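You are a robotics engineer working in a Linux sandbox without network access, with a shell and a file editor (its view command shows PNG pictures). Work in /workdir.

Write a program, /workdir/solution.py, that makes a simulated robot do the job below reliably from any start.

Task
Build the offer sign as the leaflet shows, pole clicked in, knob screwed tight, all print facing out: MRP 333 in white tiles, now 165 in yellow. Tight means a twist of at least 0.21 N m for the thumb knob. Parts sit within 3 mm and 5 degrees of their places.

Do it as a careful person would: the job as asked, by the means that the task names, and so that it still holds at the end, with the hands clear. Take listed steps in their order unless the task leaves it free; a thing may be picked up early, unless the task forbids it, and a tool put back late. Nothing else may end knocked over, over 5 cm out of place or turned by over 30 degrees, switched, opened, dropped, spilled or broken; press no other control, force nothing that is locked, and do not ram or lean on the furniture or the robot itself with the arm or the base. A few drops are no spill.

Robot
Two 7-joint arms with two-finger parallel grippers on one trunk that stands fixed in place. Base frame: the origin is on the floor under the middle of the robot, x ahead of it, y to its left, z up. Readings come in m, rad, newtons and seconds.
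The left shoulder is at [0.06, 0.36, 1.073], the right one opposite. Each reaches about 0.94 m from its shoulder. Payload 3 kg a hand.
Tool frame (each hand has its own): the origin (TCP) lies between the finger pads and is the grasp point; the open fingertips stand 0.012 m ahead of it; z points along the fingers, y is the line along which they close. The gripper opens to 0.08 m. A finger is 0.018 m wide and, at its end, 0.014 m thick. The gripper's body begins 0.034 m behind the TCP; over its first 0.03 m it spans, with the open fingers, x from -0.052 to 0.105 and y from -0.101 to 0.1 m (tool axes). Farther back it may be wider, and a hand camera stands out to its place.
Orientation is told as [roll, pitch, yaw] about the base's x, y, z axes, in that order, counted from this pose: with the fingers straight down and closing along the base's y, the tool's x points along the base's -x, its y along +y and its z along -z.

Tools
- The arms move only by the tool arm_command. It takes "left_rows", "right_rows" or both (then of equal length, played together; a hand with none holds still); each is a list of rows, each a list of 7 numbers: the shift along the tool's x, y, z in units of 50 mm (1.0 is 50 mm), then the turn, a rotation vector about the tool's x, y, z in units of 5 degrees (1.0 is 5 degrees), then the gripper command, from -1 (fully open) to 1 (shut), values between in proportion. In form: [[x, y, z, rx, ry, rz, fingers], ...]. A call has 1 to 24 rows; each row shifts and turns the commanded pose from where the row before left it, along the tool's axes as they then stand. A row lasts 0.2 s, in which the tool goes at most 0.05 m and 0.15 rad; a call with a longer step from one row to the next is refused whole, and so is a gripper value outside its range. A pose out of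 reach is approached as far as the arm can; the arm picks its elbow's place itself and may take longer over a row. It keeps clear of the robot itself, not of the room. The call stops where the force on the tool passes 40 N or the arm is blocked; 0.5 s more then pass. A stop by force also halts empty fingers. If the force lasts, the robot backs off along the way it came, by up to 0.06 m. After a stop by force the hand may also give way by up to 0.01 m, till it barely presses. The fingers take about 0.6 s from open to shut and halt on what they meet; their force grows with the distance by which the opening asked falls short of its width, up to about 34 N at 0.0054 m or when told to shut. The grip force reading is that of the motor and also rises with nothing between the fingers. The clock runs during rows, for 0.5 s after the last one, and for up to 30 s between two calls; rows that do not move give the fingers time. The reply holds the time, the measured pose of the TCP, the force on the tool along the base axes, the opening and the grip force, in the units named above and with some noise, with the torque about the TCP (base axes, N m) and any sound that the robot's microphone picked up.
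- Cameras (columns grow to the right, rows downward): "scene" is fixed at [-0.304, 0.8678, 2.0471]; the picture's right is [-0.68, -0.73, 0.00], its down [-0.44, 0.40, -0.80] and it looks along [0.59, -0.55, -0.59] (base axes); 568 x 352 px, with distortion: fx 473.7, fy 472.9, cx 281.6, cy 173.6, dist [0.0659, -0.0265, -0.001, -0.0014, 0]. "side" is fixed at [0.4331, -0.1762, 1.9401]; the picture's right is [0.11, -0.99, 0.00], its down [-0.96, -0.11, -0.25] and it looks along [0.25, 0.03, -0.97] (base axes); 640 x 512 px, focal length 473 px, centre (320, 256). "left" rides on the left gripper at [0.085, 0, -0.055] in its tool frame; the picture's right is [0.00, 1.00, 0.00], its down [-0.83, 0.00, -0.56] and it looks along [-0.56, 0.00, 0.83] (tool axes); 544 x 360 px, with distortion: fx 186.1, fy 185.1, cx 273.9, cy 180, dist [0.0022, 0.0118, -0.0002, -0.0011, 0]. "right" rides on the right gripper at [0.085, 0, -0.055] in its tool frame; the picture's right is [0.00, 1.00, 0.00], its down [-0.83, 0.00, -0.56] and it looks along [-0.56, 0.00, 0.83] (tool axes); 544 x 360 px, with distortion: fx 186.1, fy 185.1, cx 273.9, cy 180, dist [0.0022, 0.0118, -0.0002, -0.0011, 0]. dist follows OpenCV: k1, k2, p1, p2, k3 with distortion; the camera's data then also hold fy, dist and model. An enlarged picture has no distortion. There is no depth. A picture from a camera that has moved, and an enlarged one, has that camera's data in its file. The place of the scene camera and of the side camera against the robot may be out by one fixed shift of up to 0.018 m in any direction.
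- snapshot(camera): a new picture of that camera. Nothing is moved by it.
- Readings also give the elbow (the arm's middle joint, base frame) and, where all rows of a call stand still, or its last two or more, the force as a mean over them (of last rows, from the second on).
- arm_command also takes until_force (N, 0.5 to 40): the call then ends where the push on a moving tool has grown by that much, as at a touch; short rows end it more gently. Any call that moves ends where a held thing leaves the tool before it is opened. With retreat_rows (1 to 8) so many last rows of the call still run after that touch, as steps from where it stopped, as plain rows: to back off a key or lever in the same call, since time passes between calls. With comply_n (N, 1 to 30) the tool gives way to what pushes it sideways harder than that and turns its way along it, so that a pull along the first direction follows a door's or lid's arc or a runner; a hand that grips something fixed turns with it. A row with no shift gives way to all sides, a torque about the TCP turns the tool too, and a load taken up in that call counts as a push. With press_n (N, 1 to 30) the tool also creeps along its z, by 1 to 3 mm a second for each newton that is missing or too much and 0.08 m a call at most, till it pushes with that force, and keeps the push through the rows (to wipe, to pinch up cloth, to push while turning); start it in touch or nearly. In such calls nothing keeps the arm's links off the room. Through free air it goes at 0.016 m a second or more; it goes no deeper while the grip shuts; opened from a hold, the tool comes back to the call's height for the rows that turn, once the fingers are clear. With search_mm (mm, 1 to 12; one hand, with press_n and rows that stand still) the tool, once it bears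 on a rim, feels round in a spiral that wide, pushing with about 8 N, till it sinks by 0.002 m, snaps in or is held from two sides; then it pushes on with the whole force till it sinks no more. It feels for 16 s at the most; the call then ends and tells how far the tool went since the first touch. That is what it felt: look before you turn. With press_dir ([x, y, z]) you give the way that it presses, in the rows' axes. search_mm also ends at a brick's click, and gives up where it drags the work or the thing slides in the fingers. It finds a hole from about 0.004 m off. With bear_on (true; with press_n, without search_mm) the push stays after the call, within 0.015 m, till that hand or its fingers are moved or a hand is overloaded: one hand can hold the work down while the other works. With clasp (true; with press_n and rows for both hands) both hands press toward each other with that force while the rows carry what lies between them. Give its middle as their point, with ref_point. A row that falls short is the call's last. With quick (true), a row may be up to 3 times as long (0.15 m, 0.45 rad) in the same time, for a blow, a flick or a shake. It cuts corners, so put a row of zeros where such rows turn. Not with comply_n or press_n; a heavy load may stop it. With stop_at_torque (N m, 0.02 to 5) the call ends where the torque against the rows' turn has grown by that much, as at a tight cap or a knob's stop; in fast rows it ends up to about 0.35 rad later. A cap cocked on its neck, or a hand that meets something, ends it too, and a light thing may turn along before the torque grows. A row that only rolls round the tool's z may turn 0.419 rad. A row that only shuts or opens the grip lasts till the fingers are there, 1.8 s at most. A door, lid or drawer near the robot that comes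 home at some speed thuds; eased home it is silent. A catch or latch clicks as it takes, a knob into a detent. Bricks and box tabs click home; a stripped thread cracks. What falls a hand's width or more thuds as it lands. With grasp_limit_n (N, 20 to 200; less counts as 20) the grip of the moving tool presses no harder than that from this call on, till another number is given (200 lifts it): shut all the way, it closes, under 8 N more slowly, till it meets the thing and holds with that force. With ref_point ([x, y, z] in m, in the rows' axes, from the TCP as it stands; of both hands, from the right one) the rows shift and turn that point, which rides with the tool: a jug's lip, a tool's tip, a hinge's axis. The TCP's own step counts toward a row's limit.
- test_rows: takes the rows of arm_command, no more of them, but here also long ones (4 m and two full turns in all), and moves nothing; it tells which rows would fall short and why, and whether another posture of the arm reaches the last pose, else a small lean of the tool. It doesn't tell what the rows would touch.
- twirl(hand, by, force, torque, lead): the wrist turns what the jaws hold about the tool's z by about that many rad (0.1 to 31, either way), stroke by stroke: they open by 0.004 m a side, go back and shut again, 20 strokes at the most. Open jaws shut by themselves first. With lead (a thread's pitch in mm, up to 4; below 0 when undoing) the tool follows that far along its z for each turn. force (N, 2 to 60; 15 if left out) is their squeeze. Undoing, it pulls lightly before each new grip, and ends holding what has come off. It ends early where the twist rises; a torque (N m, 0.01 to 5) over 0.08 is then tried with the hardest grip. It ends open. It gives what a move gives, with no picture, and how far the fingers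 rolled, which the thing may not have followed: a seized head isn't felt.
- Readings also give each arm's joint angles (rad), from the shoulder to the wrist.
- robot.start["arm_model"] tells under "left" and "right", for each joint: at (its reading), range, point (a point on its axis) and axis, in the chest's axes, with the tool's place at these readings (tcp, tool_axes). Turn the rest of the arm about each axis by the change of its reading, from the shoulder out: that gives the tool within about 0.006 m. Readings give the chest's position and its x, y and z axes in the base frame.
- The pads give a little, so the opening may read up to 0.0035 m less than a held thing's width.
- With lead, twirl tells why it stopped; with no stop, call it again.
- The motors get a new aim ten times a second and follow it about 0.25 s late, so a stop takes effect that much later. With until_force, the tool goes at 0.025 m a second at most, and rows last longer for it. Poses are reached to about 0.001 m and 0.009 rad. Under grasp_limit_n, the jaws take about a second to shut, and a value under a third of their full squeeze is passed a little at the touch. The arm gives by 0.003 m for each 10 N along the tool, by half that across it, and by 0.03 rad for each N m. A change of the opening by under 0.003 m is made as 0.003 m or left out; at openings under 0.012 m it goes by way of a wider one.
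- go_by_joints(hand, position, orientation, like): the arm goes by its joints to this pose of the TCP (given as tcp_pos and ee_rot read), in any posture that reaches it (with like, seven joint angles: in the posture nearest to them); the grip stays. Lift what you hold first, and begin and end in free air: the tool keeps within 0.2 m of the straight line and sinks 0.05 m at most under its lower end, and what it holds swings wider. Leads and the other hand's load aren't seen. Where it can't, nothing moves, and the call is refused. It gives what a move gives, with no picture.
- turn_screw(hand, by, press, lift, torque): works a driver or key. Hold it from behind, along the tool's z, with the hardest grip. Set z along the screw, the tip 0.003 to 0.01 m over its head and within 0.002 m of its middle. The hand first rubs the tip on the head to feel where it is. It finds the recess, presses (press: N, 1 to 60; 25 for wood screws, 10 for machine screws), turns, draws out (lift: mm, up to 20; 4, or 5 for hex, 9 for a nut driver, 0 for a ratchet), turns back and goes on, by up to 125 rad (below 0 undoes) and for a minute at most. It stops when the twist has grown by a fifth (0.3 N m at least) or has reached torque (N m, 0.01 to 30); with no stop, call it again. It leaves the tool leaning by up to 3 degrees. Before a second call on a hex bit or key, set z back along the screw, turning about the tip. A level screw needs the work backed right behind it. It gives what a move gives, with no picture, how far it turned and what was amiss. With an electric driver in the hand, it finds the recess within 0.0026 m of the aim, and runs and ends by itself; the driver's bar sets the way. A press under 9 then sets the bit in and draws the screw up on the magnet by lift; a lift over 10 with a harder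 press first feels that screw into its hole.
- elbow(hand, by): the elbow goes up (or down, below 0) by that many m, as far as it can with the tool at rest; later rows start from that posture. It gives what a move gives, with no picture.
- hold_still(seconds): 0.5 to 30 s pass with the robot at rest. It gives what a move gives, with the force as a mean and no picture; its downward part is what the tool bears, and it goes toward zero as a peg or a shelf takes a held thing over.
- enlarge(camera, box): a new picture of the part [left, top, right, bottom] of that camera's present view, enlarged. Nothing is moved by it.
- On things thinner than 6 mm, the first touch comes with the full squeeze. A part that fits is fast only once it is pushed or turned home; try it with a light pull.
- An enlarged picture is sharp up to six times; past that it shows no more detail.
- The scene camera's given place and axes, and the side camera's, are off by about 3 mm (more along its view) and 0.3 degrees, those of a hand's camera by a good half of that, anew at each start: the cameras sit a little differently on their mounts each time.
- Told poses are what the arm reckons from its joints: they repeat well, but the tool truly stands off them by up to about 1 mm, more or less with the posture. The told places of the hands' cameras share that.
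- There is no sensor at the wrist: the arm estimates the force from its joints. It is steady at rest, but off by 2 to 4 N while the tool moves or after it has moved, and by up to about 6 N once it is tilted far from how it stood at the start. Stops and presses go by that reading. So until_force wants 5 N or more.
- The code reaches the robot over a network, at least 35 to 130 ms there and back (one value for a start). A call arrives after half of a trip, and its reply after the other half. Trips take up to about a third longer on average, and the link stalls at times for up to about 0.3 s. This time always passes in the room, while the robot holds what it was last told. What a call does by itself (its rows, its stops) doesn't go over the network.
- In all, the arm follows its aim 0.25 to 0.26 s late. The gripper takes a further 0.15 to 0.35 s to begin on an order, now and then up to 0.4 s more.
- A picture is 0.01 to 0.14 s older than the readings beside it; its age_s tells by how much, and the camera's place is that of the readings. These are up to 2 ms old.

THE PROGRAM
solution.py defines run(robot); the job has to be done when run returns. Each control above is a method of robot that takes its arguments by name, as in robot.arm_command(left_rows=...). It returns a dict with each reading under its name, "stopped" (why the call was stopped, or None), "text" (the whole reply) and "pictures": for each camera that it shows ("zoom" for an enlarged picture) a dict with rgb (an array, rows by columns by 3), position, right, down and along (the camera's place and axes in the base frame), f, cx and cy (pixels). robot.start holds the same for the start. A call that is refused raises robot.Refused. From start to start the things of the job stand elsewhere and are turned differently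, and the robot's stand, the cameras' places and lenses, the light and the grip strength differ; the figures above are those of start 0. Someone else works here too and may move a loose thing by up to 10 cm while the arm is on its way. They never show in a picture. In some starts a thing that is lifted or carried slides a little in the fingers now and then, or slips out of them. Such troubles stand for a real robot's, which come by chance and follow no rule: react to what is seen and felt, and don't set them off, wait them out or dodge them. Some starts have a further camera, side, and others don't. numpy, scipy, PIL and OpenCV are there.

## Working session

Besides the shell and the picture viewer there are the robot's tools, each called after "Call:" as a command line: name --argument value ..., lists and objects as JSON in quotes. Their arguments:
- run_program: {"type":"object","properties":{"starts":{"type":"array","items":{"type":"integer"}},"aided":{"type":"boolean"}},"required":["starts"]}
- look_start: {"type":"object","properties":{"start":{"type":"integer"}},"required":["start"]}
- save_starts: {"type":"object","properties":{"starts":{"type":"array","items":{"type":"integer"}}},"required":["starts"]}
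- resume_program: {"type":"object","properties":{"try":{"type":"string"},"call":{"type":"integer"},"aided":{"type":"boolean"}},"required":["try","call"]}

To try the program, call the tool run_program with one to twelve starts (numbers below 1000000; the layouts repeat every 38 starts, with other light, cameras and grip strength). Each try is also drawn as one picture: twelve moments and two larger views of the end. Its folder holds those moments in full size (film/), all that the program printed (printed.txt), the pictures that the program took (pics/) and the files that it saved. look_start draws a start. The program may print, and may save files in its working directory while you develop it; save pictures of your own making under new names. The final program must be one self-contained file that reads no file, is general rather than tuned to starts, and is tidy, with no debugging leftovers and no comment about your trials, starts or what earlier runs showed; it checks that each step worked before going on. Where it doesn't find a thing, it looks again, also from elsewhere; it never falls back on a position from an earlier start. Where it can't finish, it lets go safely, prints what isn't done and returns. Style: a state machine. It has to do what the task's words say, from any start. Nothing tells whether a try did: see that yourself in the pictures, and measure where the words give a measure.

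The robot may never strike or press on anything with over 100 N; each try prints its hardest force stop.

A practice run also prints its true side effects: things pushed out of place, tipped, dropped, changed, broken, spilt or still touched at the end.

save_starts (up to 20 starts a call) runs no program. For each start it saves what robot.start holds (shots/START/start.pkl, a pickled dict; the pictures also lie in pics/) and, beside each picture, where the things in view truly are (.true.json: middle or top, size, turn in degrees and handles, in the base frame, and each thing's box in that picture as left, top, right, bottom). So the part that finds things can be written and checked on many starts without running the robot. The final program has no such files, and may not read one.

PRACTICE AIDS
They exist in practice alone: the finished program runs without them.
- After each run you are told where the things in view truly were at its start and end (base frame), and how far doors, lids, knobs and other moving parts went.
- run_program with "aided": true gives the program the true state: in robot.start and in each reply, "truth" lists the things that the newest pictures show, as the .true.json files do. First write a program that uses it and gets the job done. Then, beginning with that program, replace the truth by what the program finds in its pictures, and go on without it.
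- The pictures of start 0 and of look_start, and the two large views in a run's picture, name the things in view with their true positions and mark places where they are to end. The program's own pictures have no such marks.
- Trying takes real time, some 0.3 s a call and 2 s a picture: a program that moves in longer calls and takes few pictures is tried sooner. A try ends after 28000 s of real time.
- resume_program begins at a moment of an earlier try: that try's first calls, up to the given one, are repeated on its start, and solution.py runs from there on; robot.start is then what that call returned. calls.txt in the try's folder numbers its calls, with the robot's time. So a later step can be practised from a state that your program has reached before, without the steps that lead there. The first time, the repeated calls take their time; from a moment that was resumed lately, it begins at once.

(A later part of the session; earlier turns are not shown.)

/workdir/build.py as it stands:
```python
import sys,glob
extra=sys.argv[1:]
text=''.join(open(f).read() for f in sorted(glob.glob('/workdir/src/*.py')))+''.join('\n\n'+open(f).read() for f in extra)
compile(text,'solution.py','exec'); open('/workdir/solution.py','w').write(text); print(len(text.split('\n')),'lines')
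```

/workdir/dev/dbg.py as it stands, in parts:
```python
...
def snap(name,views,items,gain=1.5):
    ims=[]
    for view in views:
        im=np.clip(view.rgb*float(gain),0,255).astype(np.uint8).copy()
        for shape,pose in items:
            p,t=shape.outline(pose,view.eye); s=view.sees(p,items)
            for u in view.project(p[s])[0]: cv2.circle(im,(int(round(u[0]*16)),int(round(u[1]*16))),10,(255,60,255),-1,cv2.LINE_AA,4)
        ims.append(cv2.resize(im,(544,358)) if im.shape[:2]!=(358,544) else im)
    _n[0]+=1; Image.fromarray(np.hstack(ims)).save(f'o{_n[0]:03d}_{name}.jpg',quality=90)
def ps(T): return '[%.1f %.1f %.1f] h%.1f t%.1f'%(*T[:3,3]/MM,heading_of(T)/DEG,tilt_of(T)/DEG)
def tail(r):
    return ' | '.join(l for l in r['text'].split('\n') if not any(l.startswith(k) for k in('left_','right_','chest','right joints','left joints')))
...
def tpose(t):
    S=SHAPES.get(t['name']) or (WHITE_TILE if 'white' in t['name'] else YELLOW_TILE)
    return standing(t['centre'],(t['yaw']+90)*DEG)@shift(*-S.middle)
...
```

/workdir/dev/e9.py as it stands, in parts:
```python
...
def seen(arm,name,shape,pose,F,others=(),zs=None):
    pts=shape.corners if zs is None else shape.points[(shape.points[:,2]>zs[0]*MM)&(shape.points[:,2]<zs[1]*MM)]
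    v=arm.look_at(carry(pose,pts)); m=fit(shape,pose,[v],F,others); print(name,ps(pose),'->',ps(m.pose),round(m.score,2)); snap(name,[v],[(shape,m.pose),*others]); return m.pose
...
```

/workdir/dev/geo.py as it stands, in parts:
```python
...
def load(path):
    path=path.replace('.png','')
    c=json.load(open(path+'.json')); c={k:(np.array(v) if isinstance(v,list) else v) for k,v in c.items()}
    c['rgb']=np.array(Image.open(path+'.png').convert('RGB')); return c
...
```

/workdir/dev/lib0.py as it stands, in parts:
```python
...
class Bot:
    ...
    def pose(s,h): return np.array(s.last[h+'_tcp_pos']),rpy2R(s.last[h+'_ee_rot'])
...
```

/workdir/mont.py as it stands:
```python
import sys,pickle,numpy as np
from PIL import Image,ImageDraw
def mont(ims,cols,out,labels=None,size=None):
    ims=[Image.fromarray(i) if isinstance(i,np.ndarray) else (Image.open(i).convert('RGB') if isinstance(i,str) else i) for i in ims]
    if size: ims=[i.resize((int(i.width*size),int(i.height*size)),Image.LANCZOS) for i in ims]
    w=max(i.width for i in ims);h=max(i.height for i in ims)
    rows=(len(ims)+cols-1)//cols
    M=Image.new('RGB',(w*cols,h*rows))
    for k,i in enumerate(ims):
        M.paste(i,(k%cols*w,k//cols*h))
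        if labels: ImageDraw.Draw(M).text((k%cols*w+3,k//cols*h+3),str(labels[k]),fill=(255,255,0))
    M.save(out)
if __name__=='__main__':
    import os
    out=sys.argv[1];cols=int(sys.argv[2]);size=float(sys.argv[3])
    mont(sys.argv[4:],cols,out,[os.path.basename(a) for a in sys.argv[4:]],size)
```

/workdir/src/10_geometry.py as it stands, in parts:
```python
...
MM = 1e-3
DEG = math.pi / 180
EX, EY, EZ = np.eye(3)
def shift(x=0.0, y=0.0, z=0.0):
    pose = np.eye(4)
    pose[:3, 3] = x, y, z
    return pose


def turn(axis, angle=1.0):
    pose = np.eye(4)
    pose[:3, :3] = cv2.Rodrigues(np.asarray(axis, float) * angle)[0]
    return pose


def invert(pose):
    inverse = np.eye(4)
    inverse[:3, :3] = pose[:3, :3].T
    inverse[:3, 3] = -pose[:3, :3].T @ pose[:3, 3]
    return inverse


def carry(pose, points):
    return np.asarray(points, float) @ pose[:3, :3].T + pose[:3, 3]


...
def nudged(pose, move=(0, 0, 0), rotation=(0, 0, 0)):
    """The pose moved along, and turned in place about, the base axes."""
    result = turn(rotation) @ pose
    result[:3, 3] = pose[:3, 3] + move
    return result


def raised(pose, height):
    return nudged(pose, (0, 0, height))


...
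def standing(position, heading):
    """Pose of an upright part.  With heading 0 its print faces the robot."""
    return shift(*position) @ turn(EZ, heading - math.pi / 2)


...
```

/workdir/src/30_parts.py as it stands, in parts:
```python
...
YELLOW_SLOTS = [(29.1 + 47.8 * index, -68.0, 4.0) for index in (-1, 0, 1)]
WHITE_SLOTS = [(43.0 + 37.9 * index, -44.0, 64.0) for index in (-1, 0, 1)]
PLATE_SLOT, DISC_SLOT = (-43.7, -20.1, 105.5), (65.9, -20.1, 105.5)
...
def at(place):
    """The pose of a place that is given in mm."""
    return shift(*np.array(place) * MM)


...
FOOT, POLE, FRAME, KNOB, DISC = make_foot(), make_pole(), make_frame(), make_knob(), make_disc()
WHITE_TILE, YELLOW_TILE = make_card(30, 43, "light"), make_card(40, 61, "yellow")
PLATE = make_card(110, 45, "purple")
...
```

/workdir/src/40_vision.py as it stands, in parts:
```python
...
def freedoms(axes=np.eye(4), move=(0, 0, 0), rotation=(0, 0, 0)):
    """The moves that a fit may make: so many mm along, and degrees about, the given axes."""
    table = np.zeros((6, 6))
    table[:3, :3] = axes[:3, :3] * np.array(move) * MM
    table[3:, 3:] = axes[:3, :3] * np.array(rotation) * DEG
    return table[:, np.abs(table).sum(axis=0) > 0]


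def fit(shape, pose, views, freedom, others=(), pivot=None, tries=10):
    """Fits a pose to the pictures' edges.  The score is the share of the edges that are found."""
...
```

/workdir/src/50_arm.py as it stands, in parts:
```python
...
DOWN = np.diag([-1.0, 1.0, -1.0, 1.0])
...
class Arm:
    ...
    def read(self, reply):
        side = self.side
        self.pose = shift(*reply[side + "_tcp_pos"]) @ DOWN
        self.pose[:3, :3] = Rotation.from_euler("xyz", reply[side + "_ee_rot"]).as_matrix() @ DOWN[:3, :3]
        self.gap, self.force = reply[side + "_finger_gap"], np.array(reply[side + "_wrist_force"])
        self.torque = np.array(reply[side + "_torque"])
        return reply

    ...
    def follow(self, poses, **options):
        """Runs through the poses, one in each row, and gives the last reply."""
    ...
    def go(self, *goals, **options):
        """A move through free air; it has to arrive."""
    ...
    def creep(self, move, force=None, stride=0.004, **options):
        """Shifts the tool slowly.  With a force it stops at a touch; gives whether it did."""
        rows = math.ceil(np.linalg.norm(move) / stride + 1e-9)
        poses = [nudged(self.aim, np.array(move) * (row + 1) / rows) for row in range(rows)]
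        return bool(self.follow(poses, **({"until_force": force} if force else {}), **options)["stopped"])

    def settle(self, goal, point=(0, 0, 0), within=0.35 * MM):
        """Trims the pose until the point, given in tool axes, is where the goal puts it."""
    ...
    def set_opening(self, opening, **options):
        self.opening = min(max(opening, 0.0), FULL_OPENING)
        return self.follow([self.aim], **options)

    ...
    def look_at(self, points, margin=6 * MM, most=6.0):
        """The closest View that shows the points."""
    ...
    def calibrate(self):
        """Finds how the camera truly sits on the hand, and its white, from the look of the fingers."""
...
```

Call:
resume_program --try "017_start37" --call 87 --aided true

```text
start 37: the program ran to its end; ended at 380 s after 42 calls; force stops 0; side effects: sg knob is still touched; picture: runs/019_start37/film.png
truly, at the start (base frame, m): sign foot middle [0.606, -0.075, 0.9], turned -87.0 degrees; sign frame middle [0.664, -0.303, 0.944], turned -90.0 degrees; name plate middle [0.545, -0.255, 0.906], turned -90.0 degrees; offer disc middle [0.565, -0.365, 0.929], turned -90.0 degrees; white number three tile middle [0.552, 0.349, 0.905], turned -90.0 degrees; white number three tile middle [0.552, 0.235, 0.905], turned -90.0 degrees; white number three tile middle [0.552, 0.121, 0.905], turned -90.0 degrees; yellow number one tile middle [0.608, 0.235, 0.914], turned -90.0 degrees; yellow number six tile middle [0.608, 0.121, 0.914], turned -90.0 degrees; yellow number five tile middle [0.608, 0.349, 0.914], turned -90.0 degrees; sign pole middle [0.7, -0.443, 0.974], turned -90.0 degrees; thumb knob middle [0.522, -0.523, 0.888], turned -163.0 degrees; price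 card middle [0.866, 0.339, 1.214], turned -90.0 degrees; sign parts holder middle [0.62, -0.325, 0.895], turned -90.0 degrees; offer sign leaflet middle [0.78, 0.292, 1.009], turned -78.0 degrees; yellow number seven tile middle [0.608, 0.292, 0.914], turned -90.0 degrees
truly, at the end (base frame, m): sign foot middle [0.606, -0.075, 0.9], turned -87.0 degrees; sign frame middle [0.616, -0.075, 1.003], turned -88.0 degrees; name plate middle [0.545, -0.255, 0.906], turned -90.0 degrees; offer disc middle [0.565, -0.365, 0.929], turned -90.0 degrees; white number three tile middle [0.552, 0.349, 0.905], turned -90.0 degrees; white number three tile middle [0.552, 0.235, 0.905], turned -90.0 degrees; white number three tile middle [0.552, 0.121, 0.905], turned -90.0 degrees; yellow number one tile middle [0.608, 0.235, 0.914], turned -90.0 degrees; yellow number six tile middle [0.608, 0.121, 0.914], turned -90.0 degrees; yellow number five tile middle [0.608, 0.349, 0.914], turned -90.0 degrees; sign pole middle [0.648, -0.074, 0.979], turned -88.0 degrees; thumb knob middle [0.648, -0.074, 1.073], turned 180.0 degrees; white number eight tile middle [0.552, 0.292, 0.905], turned -90.0 degrees; sponge middle [0.785, -0.26, 0.892]; yellow number eight tile middle [0.608, 0.178, 0.914], turned -90.0 degrees; yellow number seven tile middle [0.608, 0.292, 0.914], turned -90.0 degrees
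truly, parts that move: spray bottle trigger turns from 0 (shut) to 20 (open) degrees: -0 at the start, -0 to -0 on the way, -0 at the end
    [(' knob', 127.0), (' foot', -87.0), ('frame', -88.0)]
0.06 15 time: 258.7 | fingers rolled: 3.386 | strokes: 4 | stopped: the twist at the wrist rose to the torque asked for 1.0801
    [(' knob', -67.0), (' foot', -87.0), ('frame', -88.0)]
0.1 15 time: 274.8 | fingers rolled: 1.117 | strokes: 3 | stopped: the twist at the wrist rose to the torque asked for 1.0798
    [(' knob', -147.0), (' foot', -87.0), ('frame', -88.0)]
0.15 15 time: 287.5 | fingers rolled: 0.017 | strokes: 2 | stopped: the twist at the wrist rose to the torque asked for 1.0799
    [(' knob', -150.0), (' foot', -87.0), ('frame', -88.0)]
0.2 15 time: 299.8 | fingers rolled: 0.035 | strokes: 2 | stopped: the twist at the wrist rose to the torque asked for 1.08
    [(' knob', -154.0), (' foot', -87.0), ('frame', -88.0)]
0.25 15 time: 312.5 | fingers rolled: 0.017 | strokes: 2 | stopped: the twist at the wrist rose to the torque asked for 1.08
    [(' knob', -159.0), (' foot', -87.0), ('frame', -88.0)]
0.3 15 time: 325.2 | fingers rolled: 0.017 | strokes: 2 | stopped: the twist at the wrist rose to the torque asked for 1.0801
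    [(' knob', -163.0), (' foot', -87.0), ('frame', -88.0)]
0.3 60 time: 338.7 | fingers rolled: 0.017 | strokes: 2 | stopped: the twist at the wrist rose to the torque asked for 1.0802
    [(' knob', -167.0), (' foot', -87.0), ('frame', -88.0)]
0.4 60 time: 351.8 | fingers rolled: 0.017 | strokes: 2 | stopped: the twist at the wrist rose to the torque asked for 1.0802
    [(' knob', -173.0), (' foot', -87.0), ('frame', -88.0)]
0.4 60 time: 364.8 | fingers rolled: 0.017 | strokes: 2 | stopped: the twist at the wrist rose to the torque asked for 1.0803
    [(' knob', -177.0), (' foot', -87.0), ('frame', -88.0)]
29.0 0.0267 [-0.25, -0.17, -0.07]
[-0.25, -0.15, 0.14] -0.206
[-0.19, -0.12, 0.17] -0.216
[-0.21, -0.11, 0.18] -0.227
[-0.2, -0.11, 0.15] -0.231
[-0.25, -0.07, 0.21] -0.239
[-0.31, -0.16, 0.2] -0.248
[-0.36, 0.01, 0.23] -0.299
[-0.15, -0.11, 0.22] -0.352
[-0.1, -0.05, 0.21] -0.405
[-0.17, -0.14, 0.15] -0.462
    [(' knob', 180.0), (' foot', -87.0), ('frame', -88.0)]
```

```bash
cd /workdir && cat > dev/e10.py <<'EOF'
def run(robot):
    def tr():
        T={t['name']:t for t in robot.snapshot(camera='right')['truth']}
        return [T[n]['yaw'] for n in ('thumb knob','sign foot','sign frame') if n in T]
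    O=-0.1
    def rot(deg,n=1,g=O,**k):
        r=robot.arm_command(right_rows=[[0,0,0,0,0,deg/5/n,g]]*n,**k); return r
    rot(0)
    print('free',[rot(d)['right_torque'][2] for d in (3,3,3,3,-3,-3,-3,-3,3,3,3)])
    for t in (0.05,0.1,0.15,0.2):
        rot(-10,2); a=rot(10,10,stop_at_torque=t); rot(3); b=rot(10,10,stop_at_torque=t); print('free',t,'reversed',bool(a['stopped']),'same way',bool(b['stopped']))
    for t in (0.1,0.15,0.2,0.25,0.3,0.35,0.4,0.45,0.5,0.6):
        rot(-10,2); rot(3); a=rot(0,g=1); b=rot(15,15,g=1,stop_at_torque=t); y=tr()
        print(t,bool(b['stopped']),'turned',round((a['right_ee_rot'][2]-b['right_ee_rot'][2])/DEG,1),a['right_torque'][2],b['right_torque'][2],a['right_finger_gap'],a['right_grip_force'],y); rot(0); print('     ',tr())
EOF
python3 build.py dev/dbg.py dev/e10.py
```

```text
927 lines
```

Call:
resume_program --try "017_start37" --call 91 --aided true

```text
start 37: the program ran to its end; ended at 371 s after 98 calls; force stops 0; side effects: none; picture: runs/020_start37/film.png
truly, at the start (base frame, m): sign foot middle [0.606, -0.075, 0.9], turned -87.0 degrees; sign frame middle [0.664, -0.303, 0.944], turned -90.0 degrees; name plate middle [0.545, -0.255, 0.906], turned -90.0 degrees; offer disc middle [0.565, -0.365, 0.929], turned -90.0 degrees; white number three tile middle [0.552, 0.349, 0.905], turned -90.0 degrees; white number three tile middle [0.552, 0.235, 0.905], turned -90.0 degrees; white number three tile middle [0.552, 0.121, 0.905], turned -90.0 degrees; yellow number one tile middle [0.608, 0.235, 0.914], turned -90.0 degrees; yellow number six tile middle [0.608, 0.121, 0.914], turned -90.0 degrees; yellow number five tile middle [0.608, 0.349, 0.914], turned -90.0 degrees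; sign pole middle [0.7, -0.443, 0.974], turned -90.0 degrees; thumb knob middle [0.522, -0.523, 0.888], turned -163.0 degrees; price card middle [0.866, 0.339, 1.214], turned -90.0 degrees; sign parts holder middle [0.62, -0.325, 0.895], turned -90.0 degrees; offer sign leaflet middle [0.78, 0.292, 1.009], turned -78.0 degrees; yellow number seven tile middle [0.608, 0.292, 0.914], turned -90.0 degrees
truly, at the end (base frame, m): sign foot middle [0.606, -0.075, 0.9], turned -87.0 degrees; sign frame middle [0.616, -0.075, 1.003], turned -88.0 degrees; name plate middle [0.545, -0.255, 0.906], turned -90.0 degrees; offer disc middle [0.565, -0.365, 0.929], turned -90.0 degrees; white number three tile middle [0.552, 0.349, 0.905], turned -90.0 degrees; white number three tile middle [0.552, 0.235, 0.905], turned -90.0 degrees; white number three tile middle [0.552, 0.121, 0.905], turned -90.0 degrees; yellow number one tile middle [0.608, 0.235, 0.914], turned -90.0 degrees; yellow number six tile middle [0.608, 0.121, 0.914], turned -90.0 degrees; yellow number five tile middle [0.608, 0.349, 0.914], turned -90.0 degrees; thumb knob middle [0.648, -0.074, 1.073], turned -174.0 degrees; white number eight tile middle [0.552, 0.292, 0.905], turned -90.0 degrees; sponge middle [0.785, -0.26, 0.892]; yellow number eight tile middle [0.608, 0.178, 0.914], turned -90.0 degrees; yellow number seven tile middle [0.608, 0.292, 0.914], turned -90.0 degrees; white number two tile middle [0.552, 0.178, 0.905], turned -90.0 degrees
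free [-0.19, -0.03, -0.1, -0.08, 0.08, -0.11, -0.05, -0.05, -0.05, -0.05, -0.03]
free 0.05 reversed True same way True
free 0.1 reversed False same way False
free 0.15 reversed False same way False
free 0.2 reversed False same way False
0.1 True turned 0.3 -0.11 -0.12 0.0272 29.1 [-165.0, -87.0, -88.0]
      [-165.0, -87.0, -88.0]
0.15 True turned 0.3 0.02 -0.12 0.027 29.0 [-166.0, -87.0, -88.0]
      [-166.0, -87.0, -88.0]
0.2 True turned 1.4 -0.05 -0.17 0.0267 29.4 [-166.0, -87.0, -88.0]
      [-166.0, -87.0, -88.0]
0.25 True turned 7.1 -0.1 -0.2 0.027 28.5 [-165.0, -87.0, -87.0]
      [-165.0, -87.0, -88.0]
0.3 True turned 7.0 -0.03 -0.22 0.027 29.1 [-165.0, -87.0, -88.0]
      [-165.0, -87.0, -88.0]
0.35 True turned 6.4 -0.13 -0.01 0.027 29.1 [-165.0, -87.0, -88.0]
      [-165.0, -87.0, -88.0]
0.4 True turned 8.8 -0.02 0.1 0.0272 29.0 [-166.0, -87.0, -88.0]
      [-166.0, -87.0, -88.0]
0.45 True turned 8.1 -0.19 -0.12 0.027 29.2 [-166.0, -87.0, -88.0]
      [-166.0, -87.0, -88.0]
0.5 False turned 14.0 0.0 0.28 0.027 28.8 [-172.0, -87.0, -88.0]
      [-172.0, -87.0, -88.0]
0.6 True turned 8.1 -0.12 -0.01 0.027 29.4 [-174.0, -87.0, -88.0]
      [-174.0, -87.0, -88.0]
```

```bash
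cd /workdir
cat >> dev/dbg.py <<'EOF'
def resumed(robot,start):
    import pickle
    s=pickle.load(open(f'/workdir/shots/{start}/start.pkl','rb'))
    now=robot.hold_still(seconds=0.5); robot.start=s
    arms=Arm(robot,'left'),Arm(robot,'right')
    for a in arms: a.read(now); a.aim=a.pose; a.opening=a.gap
    return arms
EOF
cat > dev/e11.py <<'EOF'
def run(robot):
    L,R=resumed(robot,37)
    R.go(raised(R.aim,0.06)); R.set_opening(0.08); R.go(shift(0.42,-0.45,1.17)@DOWN)
    for a in (L,R): a.calibrate()
    TT=robot.start['truth']
    frame=standing((0.6477,-0.0736,0.9425),2.5*DEG)
    def tile(name,k=0): return tpose(sorted([t for t in TT if t['name']==name],key=lambda t:-t['centre'][1])[k])
    LV=freedoms(move=(3,3,0.7),rotation=(0,0,1))
    for name,k,S,H,W,slot in (('yellow number one tile',0,YELLOW_TILE,61,40,YELLOW_SLOTS[0]),('yellow number five tile',0,YELLOW_TILE,61,40,YELLOW_SLOTS[1]),('white number three tile',0,WHITE_TILE,43,30,WHITE_SLOTS[0]),('white number three tile',1,WHITE_TILE,43,30,WHITE_SLOTS[1])):
        p=tile(name,k); g=G((0,-3,H+4.5),0,28)
        L.go(raised(p@g,0.16)); L.set_opening((W+3.2)*MM if W==40 else 0.04); L.go(raised(p@g,0.03)); print('open',L.gap)
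        p=seen(L,name,S,p,LV)
        L.settle(raised(p@g,0.012)); print('touch',L.creep((0,0,-0.012),6)); L.set_opening(0); print('gap',L.gap)
        held=invert(L.pose)@p
        print('pull',L.creep((0,0,0.022),30),L.force); L.go(raised(L.aim,0.05))
        v=L.look_at(carry(L.pose@held,S.corners)); m=fit(S,L.pose@held,[v],freedoms(L.pose,(2,1,2),(1,4,1)),pivot=L.pose[:3,3]); print('in hand',ps(L.pose@held),ps(m.pose),round(m.score,2)); held=invert(L.pose)@m.pose; snap('held',[v],[(S,m.pose)])
        goal=frame@at(slot)
        L.go(raised(L.aim,0.1),nudged(raised(goal@invert(held),0.09),(-0.04,0,0)),raised(goal@invert(held),0.03))
        v=L.look_at(carry(goal,[(-.06,0,0),(.06,0,.09)])); m=fit(FRAME,frame,[v],freedoms(move=(2,2,1),rotation=(.7,.7,1.5)),[(S,L.pose@held)]); print('frame',ps(frame),ps(m.pose),round(m.score,2)); frame=m.pose; goal=frame@at(slot)
        m=fit(S,L.pose@held,[v],freedoms(L.pose,(1,1,1),(1,2,1)),pivot=L.pose[:3,3]); print('in hand',ps(L.pose@held),ps(m.pose),round(m.score,2)); held=invert(L.pose)@m.pose; snap('slot',[v],[(S,m.pose),(FRAME,frame)])
        L.settle(raised(goal@invert(held),0.019),held[:3,3])
        print('touch',L.creep((0,0,-0.011),7,stride=0.002),ps(L.pose@held),ps(goal),L.force)
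        L.set_opening((W+8)*MM); L.go(raised(L.aim,0.02))
        now=seen(L,'released',S,raised(goal,0.004),freedoms(move=(1,1,6),rotation=(2,2,1)),[(FRAME,frame)])
        L.set_opening(0); r=L.follow([raised(L.aim,-0.002*k) for k in range(1,20)],until_force=12); print(tail(r),ps(L.pose@held),L.force)
        L.go(raised(L.aim,0.03)); L.set_opening(0.05)
        now=seen(L,'pressed',S,goal,freedoms(move=(1,1,4),rotation=(2,2,1)),[(FRAME,frame)])
        T=robot.snapshot(camera='left')['truth']; print('   true',[(ps(tpose(t)),t['tilt']) for t in T if t['name']==name and t['centre'][2]>.95])
        L.go(nudged(L.aim,(-0.04,0,0.06)))
    L.go(shift(0.45,0.42,1.17)@DOWN)
    for name,S,H,slot,spin in (('name plate',PLATE,45,PLATE_SLOT,90),('offer disc',DISC,91,DISC_SLOT,90)):
        p=tile(name); g=G((0,0,H-3),spin,0)
        R.go(raised(p@g,0.2)); R.set_opening(0.03); R.go(raised(p@g,0.04))
        p=seen(R,name,S,p,LV)
        R.settle(raised(p@g,0.02)); print('touch',R.creep((0,0,-0.02),6)); R.set_opening(0); print('gap',R.gap)
        held=invert(R.pose)@p
        print('pull',R.creep((0,0,0.022),30),R.force); goal=frame@at(slot); R.go(raised(R.aim,0.2),raised(goal@invert(held),0.06),raised(goal@invert(held),0.03))
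        v=R.look_at(carry(goal,[(-.07,0,0),(.07,0,.09)])); m=fit(FRAME,frame,[v],freedoms(move=(2,2,1),rotation=(.7,.7,1.5)),[(S,R.pose@held)]); print('frame',ps(frame),ps(m.pose),round(m.score,2)); frame=m.pose; goal=frame@at(slot)
        m=fit(S,R.pose@held,[v],freedoms(R.pose,(1,1,1),(0,2,0)),pivot=R.pose[:3,3]); print('in hand',ps(R.pose@held),ps(m.pose),round(m.score,2)); held=invert(R.pose)@m.pose; snap('slot',[v],[(S,m.pose),(FRAME,frame)])
        R.settle(raised(goal@invert(held),0.019),held[:3,3])
        r=R.follow([raised(R.aim,-0.002*k) for k in range(1,14)],until_force=12); print(tail(r),ps(R.pose@held),ps(goal),R.force)
        R.set_opening(0.012); R.go(raised(R.aim,0.04))
        T=robot.snapshot(camera='right')['truth']; print('   true',[(ps(tpose(t)),t['tilt']) for t in T if t['name']==name])
        R.go(raised(R.aim,0.03),nudged(R.aim,(-0.05,-0.15,0.03)))
    R.go(shift(0.42,-0.45,1.17)@DOWN)
    L.go(shift(0.42,-0.02,1.1)@turn(EY,-20*DEG)@DOWN); L.look_at(carry(frame,FRAME.corners),0.05)
EOF
python3 build.py dev/dbg.py dev/e11.py
```

```text
966 lines
```

Call:
resume_program --try "017_start37" --call 91 --aided true

```text
start 37: the program crashed; ended at 265 s after 8 calls; force stops 0; side effects: none; picture: runs/021_start37/film.png
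truly, at the start (base frame, m): sign foot middle [0.606, -0.075, 0.9], turned -87.0 degrees; sign frame middle [0.664, -0.303, 0.944], turned -90.0 degrees; name plate middle [0.545, -0.255, 0.906], turned -90.0 degrees; offer disc middle [0.565, -0.365, 0.929], turned -90.0 degrees; white number three tile middle [0.552, 0.349, 0.905], turned -90.0 degrees; white number three tile middle [0.552, 0.235, 0.905], turned -90.0 degrees; white number three tile middle [0.552, 0.121, 0.905], turned -90.0 degrees; yellow number one tile middle [0.608, 0.235, 0.914], turned -90.0 degrees; yellow number six tile middle [0.608, 0.121, 0.914], turned -90.0 degrees; yellow number five tile middle [0.608, 0.349, 0.914], turned -90.0 degrees; sign pole middle [0.7, -0.443, 0.974], turned -90.0 degrees; thumb knob middle [0.522, -0.523, 0.888], turned -163.0 degrees; price card middle [0.866, 0.339, 1.214], turned -90.0 degrees; sign parts holder middle [0.62, -0.325, 0.895], turned -90.0 degrees; offer sign leaflet middle [0.78, 0.292, 1.009], turned -78.0 degrees; yellow number seven tile middle [0.608, 0.292, 0.914], turned -90.0 degrees
truly, at the end (base frame, m): sign foot middle [0.606, -0.075, 0.9], turned -87.0 degrees; sign frame middle [0.616, -0.075, 1.003], turned -88.0 degrees; name plate middle [0.545, -0.255, 0.906], turned -90.0 degrees; offer disc middle [0.565, -0.365, 0.929], turned -90.0 degrees; white number three tile middle [0.552, 0.349, 0.905], turned -90.0 degrees; white number three tile middle [0.552, 0.235, 0.905], turned -90.0 degrees; white number three tile middle [0.552, 0.121, 0.905], turned -90.0 degrees; yellow number one tile middle [0.608, 0.235, 0.914], turned -90.0 degrees; yellow number six tile middle [0.608, 0.121, 0.914], turned -90.0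 degrees; yellow number five tile middle [0.608, 0.349, 0.914], turned -90.0 degrees; thumb knob middle [0.648, -0.074, 1.073], turned -165.0 degrees; white number eight tile middle [0.552, 0.292, 0.905], turned -90.0 degrees; yellow number seven tile middle [0.608, 0.292, 0.914], turned -90.0 degrees; number tile holder middle [0.58, 0.235, 0.887], turned -90.0 degrees; white number two tile middle [0.552, 0.178, 0.905], turned -90.0 degrees; sign parts holder middle [0.62, -0.325, 0.895], turned -90.0 degrees
Traceback (most recent call last):
  File "solution.py", line 924, in run
    TT=robot.start['truth']
       ~~~~~~~~~~~^^^^^^^^^
KeyError: 'truth'
```

```bash
cd /workdir && sed -i "s/    L,R=resumed(robot,37)/    import json; TT=json.load(open('\/workdir\/runs\/017_start37\/pics\/000_side.true.json')) if False else None\n    L,R=resumed(robot,37)/; s/    TT=robot.start\['truth'\]/    TT=list({str(t['centre']):t for c in ('side','scene','left','right') for t in robot.snapshot(camera=c)['truth']}.values())/" dev/e11.py && python3 build.py dev/dbg.py dev/e11.py
```

```text
967 lines
```

Call:
resume_program --try "017_start37" --call 91 --aided true

```text
start 37: the program crashed; ended at 266 s after 12 calls; force stops 0; side effects: none; picture: runs/022_start37/film.png
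truly, at the start (base frame, m): sign foot middle [0.606, -0.075, 0.9], turned -87.0 degrees; sign frame middle [0.664, -0.303, 0.944], turned -90.0 degrees; name plate middle [0.545, -0.255, 0.906], turned -90.0 degrees; offer disc middle [0.565, -0.365, 0.929], turned -90.0 degrees; white number three tile middle [0.552, 0.349, 0.905], turned -90.0 degrees; white number three tile middle [0.552, 0.235, 0.905], turned -90.0 degrees; white number three tile middle [0.552, 0.121, 0.905], turned -90.0 degrees; yellow number one tile middle [0.608, 0.235, 0.914], turned -90.0 degrees; yellow number six tile middle [0.608, 0.121, 0.914], turned -90.0 degrees; yellow number five tile middle [0.608, 0.349, 0.914], turned -90.0 degrees; sign pole middle [0.7, -0.443, 0.974], turned -90.0 degrees; thumb knob middle [0.522, -0.523, 0.888], turned -163.0 degrees; price card middle [0.866, 0.339, 1.214], turned -90.0 degrees; sign parts holder middle [0.62, -0.325, 0.895], turned -90.0 degrees; offer sign leaflet middle [0.78, 0.292, 1.009], turned -78.0 degrees; yellow number seven tile middle [0.608, 0.292, 0.914], turned -90.0 degrees
truly, at the end (base frame, m): sign foot middle [0.606, -0.075, 0.9], turned -87.0 degrees; sign frame middle [0.616, -0.075, 1.003], turned -88.0 degrees; name plate middle [0.545, -0.255, 0.906], turned -90.0 degrees; offer disc middle [0.565, -0.365, 0.929], turned -90.0 degrees; white number three tile middle [0.552, 0.349, 0.905], turned -90.0 degrees; white number three tile middle [0.552, 0.235, 0.905], turned -90.0 degrees; white number three tile middle [0.552, 0.121, 0.905], turned -90.0 degrees; yellow number one tile middle [0.608, 0.235, 0.914], turned -90.0 degrees; yellow number six tile middle [0.608, 0.121, 0.914], turned -90.0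 degrees; yellow number five tile middle [0.608, 0.349, 0.914], turned -90.0 degrees; thumb knob middle [0.648, -0.074, 1.073], turned -165.0 degrees; white number eight tile middle [0.552, 0.292, 0.905], turned -90.0 degrees; yellow number seven tile middle [0.608, 0.292, 0.914], turned -90.0 degrees; number tile holder middle [0.58, 0.235, 0.887], turned -90.0 degrees; white number two tile middle [0.552, 0.178, 0.905], turned -90.0 degrees; sign parts holder middle [0.62, -0.325, 0.895], turned -90.0 degrees
Traceback (most recent call last):
  File "solution.py", line 930, in run
    p=tile(name,k); g=G((0,-3,H+4.5),0,28)
                      ^
NameError: name 'G' is not defined
```

```bash
cd /workdir && head -4 dev/e9.py >> dev/dbg.py && python3 build.py dev/dbg.py dev/e11.py && python3 -m pyflakes solution.py 2>/dev/null | grep undefined; python3 -c "import ast;ast.parse(open('solution.py').read())"
```

```text
971 lines
```

Call:
resume_program --try "017_start37" --call 91 --aided true

```text
start 37: the program ran to its end; ended at 482 s after 176 calls; force stops 0; side effects: none; picture: runs/023_start37/film.png
truly, at the start (base frame, m): sign foot middle [0.606, -0.075, 0.9], turned -87.0 degrees; sign frame middle [0.664, -0.303, 0.944], turned -90.0 degrees; name plate middle [0.545, -0.255, 0.906], turned -90.0 degrees; offer disc middle [0.565, -0.365, 0.929], turned -90.0 degrees; white number three tile middle [0.552, 0.349, 0.905], turned -90.0 degrees; white number three tile middle [0.552, 0.235, 0.905], turned -90.0 degrees; white number three tile middle [0.552, 0.121, 0.905], turned -90.0 degrees; yellow number one tile middle [0.608, 0.235, 0.914], turned -90.0 degrees; yellow number six tile middle [0.608, 0.121,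 0.914], turned -90.0 degrees; yellow number five tile middle [0.608, 0.349, 0.914], turned -90.0 degrees; sign pole middle [0.7, -0.443, 0.974], turned -90.0 degrees; thumb knob middle [0.522, -0.523, 0.888], turned -163.0 degrees; price card middle [0.866, 0.339, 1.214], turned -90.0 degrees; sign parts holder middle [0.62, -0.325, 0.895], turned -90.0 degrees; offer sign leaflet middle [0.78, 0.292, 1.009], turned -78.0 degrees; yellow number seven tile middle [0.608, 0.292, 0.914], turned -90.0 degrees
truly, at the end (base frame, m): sign foot middle [0.606, -0.075, 0.9], turned -87.0 degrees; sign frame middle [0.616, -0.075, 1.003], turned -88.0 degrees; name plate middle [0.625, -0.03, 1.071], turned -88.0 degrees; offer disc middle [0.631, -0.14, 1.094], turned -88.0 degrees; white number three tile middle [0.603, -0.08, 1.028], turned -88.0 degrees; white number three tile middle [0.605, -0.119, 1.028], turned -88.0 degrees; white number three tile middle [0.552, 0.121, 0.905], turned -90.0 degrees; yellow number one tile middle [0.579, -0.057, 0.977], turned -87.0 degrees; yellow number six tile middle [0.608, 0.121, 0.914], turned -90.0 degrees; yellow number five tile middle [0.581, -0.105, 0.977], turned -88.0 degrees; thumb knob middle [0.648, -0.074, 1.073], turned -165.0 degrees; white number two tile middle [0.552, 0.178, 0.905], turned -90.0 degrees; yellow number eight tile middle [0.608, 0.178, 0.914], turned -90.0 degrees; sign parts holder middle [0.619, -0.325, 0.895], turned -90.0 degrees; number tile holder middle [0.58, 0.235, 0.887], turned -90.0 degrees; white number eight tile middle [0.552, 0.292, 0.905], turned -90.0 degrees
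2] h2.7 t0.3 [601.9 -81.2 1036.6] h2.8 t2.9 0.82
touch False [602.8 -79.3 1014.9] h2.9 t0.6 [602.4 -79.7 1006.7] h2.8 t0.6 [ 1.8 -1.   1.5]
released [602.4 -79.7 1010.7] h2.8 t0.6 -> [602.8 -79.8 1008.5] h2.8 t0.6 0.85
time: 366.5 | stopped in row 15 (left hand): the force on the tool changed by as much as was asked; the commanded pose now lies on the row's line, as far along as the tool got [603.1 -79.8 1015.7] h2.9 t0.5 [1.5 0.7 2.1]
pressed [602.4 -79.7 1006.7] h2.8 t0.6 -> [602.1 -79.4 1006.8] h2.7 t1.1 0.91
   true [('[603.0 -80.0 1006.5] h2.0 t0.0', 0)]
open 0.04
white number three tile [552.0 235.0 883.5] h0.0 t0.0 -> [551.6 235.4 884.3] h0.4 t0.0 0.59
touch False
gap 0.029
pull False [2.1 0.1 0.4]
in hand [551.4 234.8 955.8] h0.3 t0.0 [552.2 234.8 956.1] h0.3 t1.3 0.79
frame [646.7 -72.3 943.2] h2.8 t0.6 [646.6 -72.5 942.8] h2.8 t0.6 0.57
in hand [603.1 -117.5 1035.9] h2.8 t0.8 [602.6 -117.4 1036.2] h2.7 t0.6 0.81
touch False [604.8 -117.6 1014.5] h2.7 t0.5 [604.1 -117.8 1006.3] h2.8 t0.6 [1.  0.  1.8]
released [604.1 -117.8 1010.3] h2.8 t0.6 -> [604.3 -118.4 1008.3] h2.8 t0.7 0.84
time: 404.7 | stopped in row 15 (left hand): the force on the tool changed by as much as was asked; the commanded pose now lies on the row's line, as far along as the tool got [604.3 -117.5 1014.1] h2.7 t0.6 [1.1 0.2 2.8]
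pressed [604.1 -117.8 1006.3] h2.8 t0.6 -> [603.8 -118.5 1006.9] h2.8 t0.8 0.91
   true [('[603.0 -80.0 1006.5] h2.0 t0.0', 0), ('[605.0 -119.0 1006.5] h2.0 t0.0', 0)]
name plate [545.0 -255.0 883.5] h0.0 t0.0 -> [544.0 -254.3 884.3] h0.1 t0.0 0.8
touch False
gap 0.0035
pull False [-0.3 -0.2 -1.2]
frame [646.6 -72.5 942.8] h2.8 t0.6 [646.6 -71.6 942.5] h2.6 t0.2 0.63
in hand [623.9 -29.1 1078.3] h2.9 t0.4 [623.7 -29.6 1078.1] h2.9 t0.4 0.86
time: 438.0 [625.2 -29.1 1048.0] h2.6 t0.9 [624.6 -29.2 1048.1] h2.6 t0.2 [ 0.3 -1.6 10.7]
   true [('[625.0 -30.0 1048.5] h2.0 t0.0', 0)]
offer disc [565.0 -365.0 883.5] h0.0 t0.0 -> [562.9 -363.8 883.7] h0.6 t0.0 0.51
touch False
gap 0.0035
pull False [ 0.   0.4 -0.1]
frame [646.6 -71.6 942.5] h2.6 t0.2 [646.7 -71.9 941.9] h2.5 t0.0 0.56
in hand [629.9 -137.7 1077.9] h2.6 t0.2 [629.0 -138.3 1077.9] h2.6 t0.2 0.64
time: 469.0 | stopped in row 13 (right hand): the force on the tool changed by as much as was asked; the commanded pose now lies on the row's line, as far along as the tool got [630.6 -139.1 1047.7] h2.6 t0.2 [629.5 -138.6 1047.3] h2.5 t0.0 [ 0.5 -0.2  1.4]
   true [('[631.0 -140.0 1048.5] h2.0 t0.0', 1)]
```

```bash
cd /workdir && head -36 runs/023_start37/printed.txt | cut -c1-170; ls runs/023_start37/*.jpg | wc -l; python3 mont.py v/a.png 3 0.8 $(ls runs/023_start37/o00[1-5]*.jpg runs/023_start37/o008*.jpg runs/023_start37/o013*.jpg runs/023_start37/o02[1-4]*.jpg) $(ls runs/023_start37/pics/*zoom.png | tail -1)
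```

```text
open 0.043
yellow number one tile [608.0 235.0 883.5] h0.0 t0.0 -> [608.0 235.4 884.5] h-0.1 t0.0 0.61
touch False
gap 0.039
pull False [ 0.6 -1.4  1.1]
in hand [607.7 236.0 955.7] h-0.1 t0.0 [608.4 235.9 955.3] h0.1 t0.9 0.84
frame [647.7 -73.6 942.5] h2.5 t0.0 [647.1 -72.2 941.7] h2.8 t0.5 0.63
in hand [578.7 -57.7 976.4] h2.2 t0.3 [578.3 -57.7 976.8] h2.2 t0.2 0.83
touch False [578.6 -56.5 954.3] h3.1 t0.6 [578.3 -56.9 946.3] h2.8 t0.5 [0.1 0.7 1. ]
released [578.3 -56.9 950.3] h2.8 t0.5 -> [577.7 -57.3 946.4] h2.8 t0.3 0.89
time: 294.4 | stopped in row 15 (left hand): the force on the tool changed by as much as was asked; the commanded pose now lies on the row's line, as far along as the too
pressed [578.3 -56.9 946.3] h2.8 t0.5 -> [577.7 -57.4 946.5] h2.8 t1.0 0.89
   true [('[579.0 -58.0 946.5] h2.0 t0.0', 0)]
open 0.043
yellow number five tile [608.0 349.0 883.5] h0.0 t0.0 -> [608.3 349.3 884.3] h-0.0 t0.0 0.62
touch False
gap 0.039
pull False [ 0.8 -1.4  0.6]
in hand [608.0 349.4 956.5] h-0.0 t0.0 [608.5 349.4 956.1] h0.1 t0.8 0.83
frame [647.1 -72.2 941.7] h2.8 t0.5 [647.3 -73.3 941.6] h2.9 t0.5 0.63
in hand [579.8 -105.4 976.1] h2.4 t0.7 [579.3 -105.4 976.5] h2.4 t0.5 0.86
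touch False [581.4 -105.7 954.7] h2.5 t0.5 [580.8 -105.8 945.9] h2.9 t0.5 [0.7 0.2 3.8]
released [580.8 -105.8 949.9] h2.9 t0.5 -> [580.0 -105.0 946.5] h2.7 t1.0 0.89
time: 331.0 | stopped in row 14 (left hand): the force on the tool changed by as much as was asked; the commanded pose now lies on the row's line, as far along as the too
pressed [580.8 -105.8 945.9] h2.9 t0.5 -> [579.9 -104.5 946.6] h2.8 t1.0 0.9
   true [('[581.0 -105.0 946.5] h2.0 t0.0', 0)]
open 0.0395
white number three tile [552.0 349.0 883.5] h0.0 t0.0 -> [551.6 349.2 884.5] h-0.2 t0.0 0.58
touch False
gap 0.029
pull False [ 0.1 -0.7 -1.3]
in hand [551.0 349.4 956.2] h-0.2 t0.1 [552.4 349.6 956.1] h0.0 t3.5 0.78
frame [647.3 -73.3 941.6] h2.9 t0.5 [646.7 -72.3 943.2] h2.8 t0.6 0.66
in hand [603.6 -81.1 1036.2] h2.7 t0.3 [601.9 -81.2 1036.6] h2.8 t2.9 0.82
touch False [602.8 -79.3 1014.9] h2.9 t0.6 [602.4 -79.7 1006.7] h2.8 t0.6 [ 1.8 -1.   1.5]
released [602.4 -79.7 1010.7] h2.8 t0.6 -> [602.8 -79.8 1008.5] h2.8 t0.6 0.85
24Traceback (most recent call last):
  File "/workdir/mont.py", line 16, in <module>
    mont(sys.argv[4:],cols,out,[os.path.basename(a) for a in sys.argv[4:]],size)
    ~~~~^^^^^^^^^^^^^^^^^^^^^^^^^^^^^^^^^^^^^^^^^^^^^^^^^^^^^^^^^^^^^^^^^^^^^^^^
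  File "/workdir/mont.py", line 4, in mont
    ims=[Image.fromarray(i) if isinstance(i,np.ndarray) else (Image.open(i).convert('RGB') if isinstance(i,str) else i) for i in ims]
                                                              ~~~~~~~~~~^^^
    fp = builtins.open(filename, "rb")
FileNotFoundError: [Errno 2] No such file or directory: 'runs/023_start37/o001_yellow'
```

View /workdir/v/a.png

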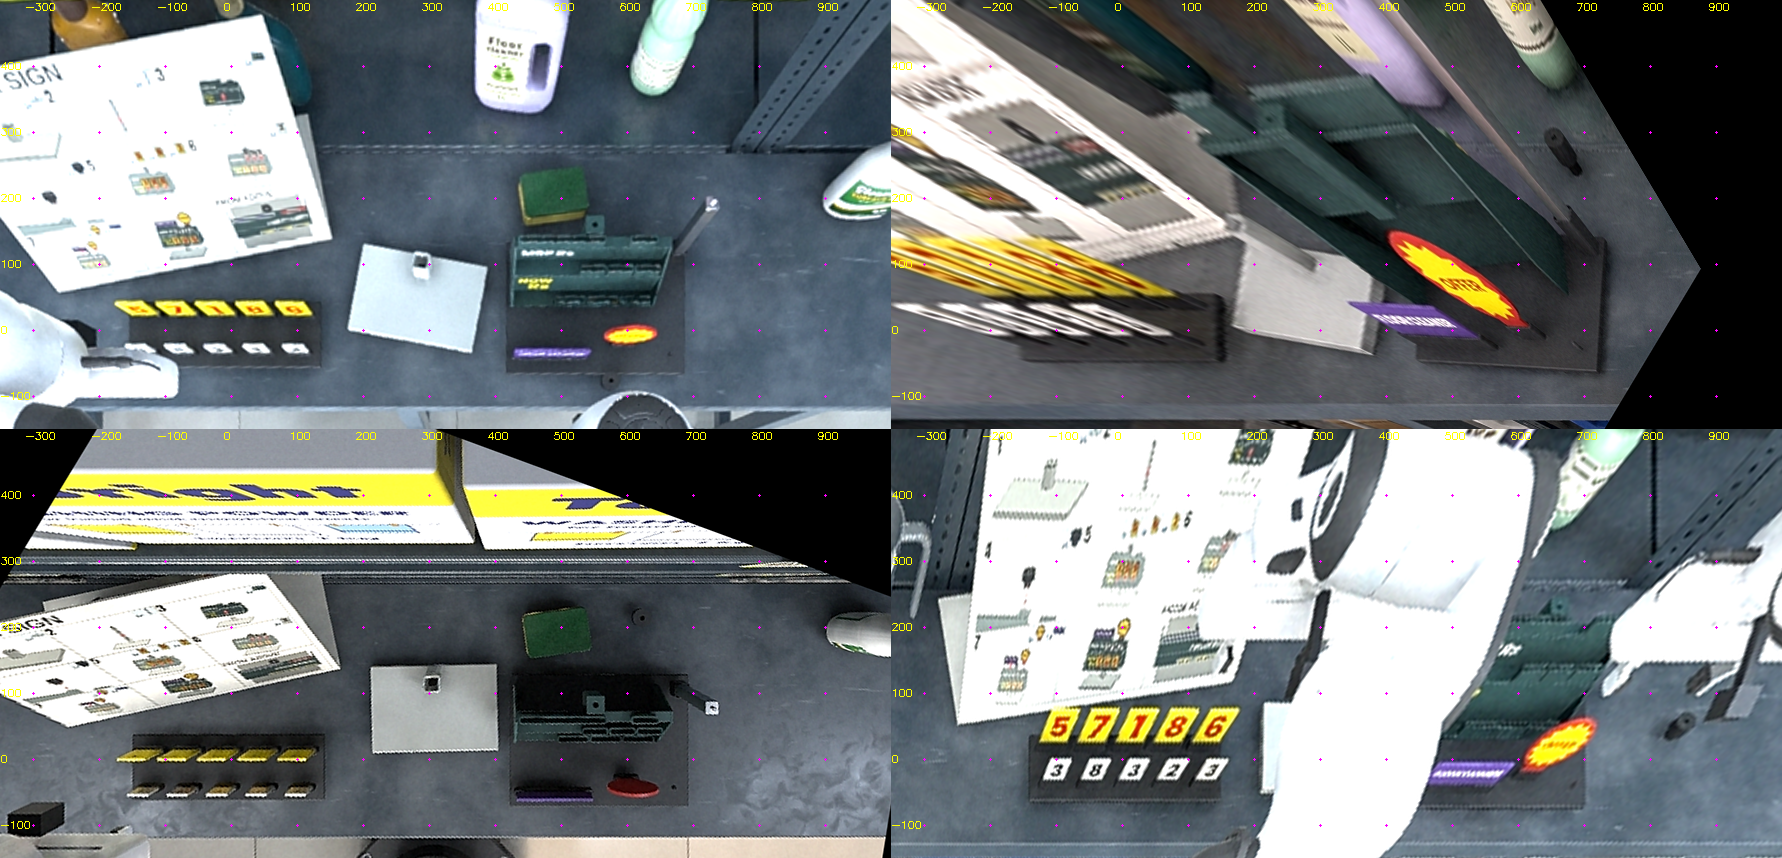

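```bash
cd /workdir
cd runs/023_start37 && for f in *\ *; do mv "$f" "${f// /_}"; done; cd ../..; sed -i "s/save(f'o{_n\[0\]:03d}_{name}.jpg'/save(f'o{_n[0]:03d}_{name.replace(\" \",\"_\")}.jpg'/" dev/dbg.py; python3 mont.py v/a.png 3 0.9 $(ls runs/023_start37/o00[1-5]*.jpg runs/023_start37/o008*.jpg runs/023_start37/o013*.jpg runs/023_start37/o02[1-4]*.jpg) $(ls runs/023_start37/pics/*zoom.png | tail -1)
```

```text
(no output)
```

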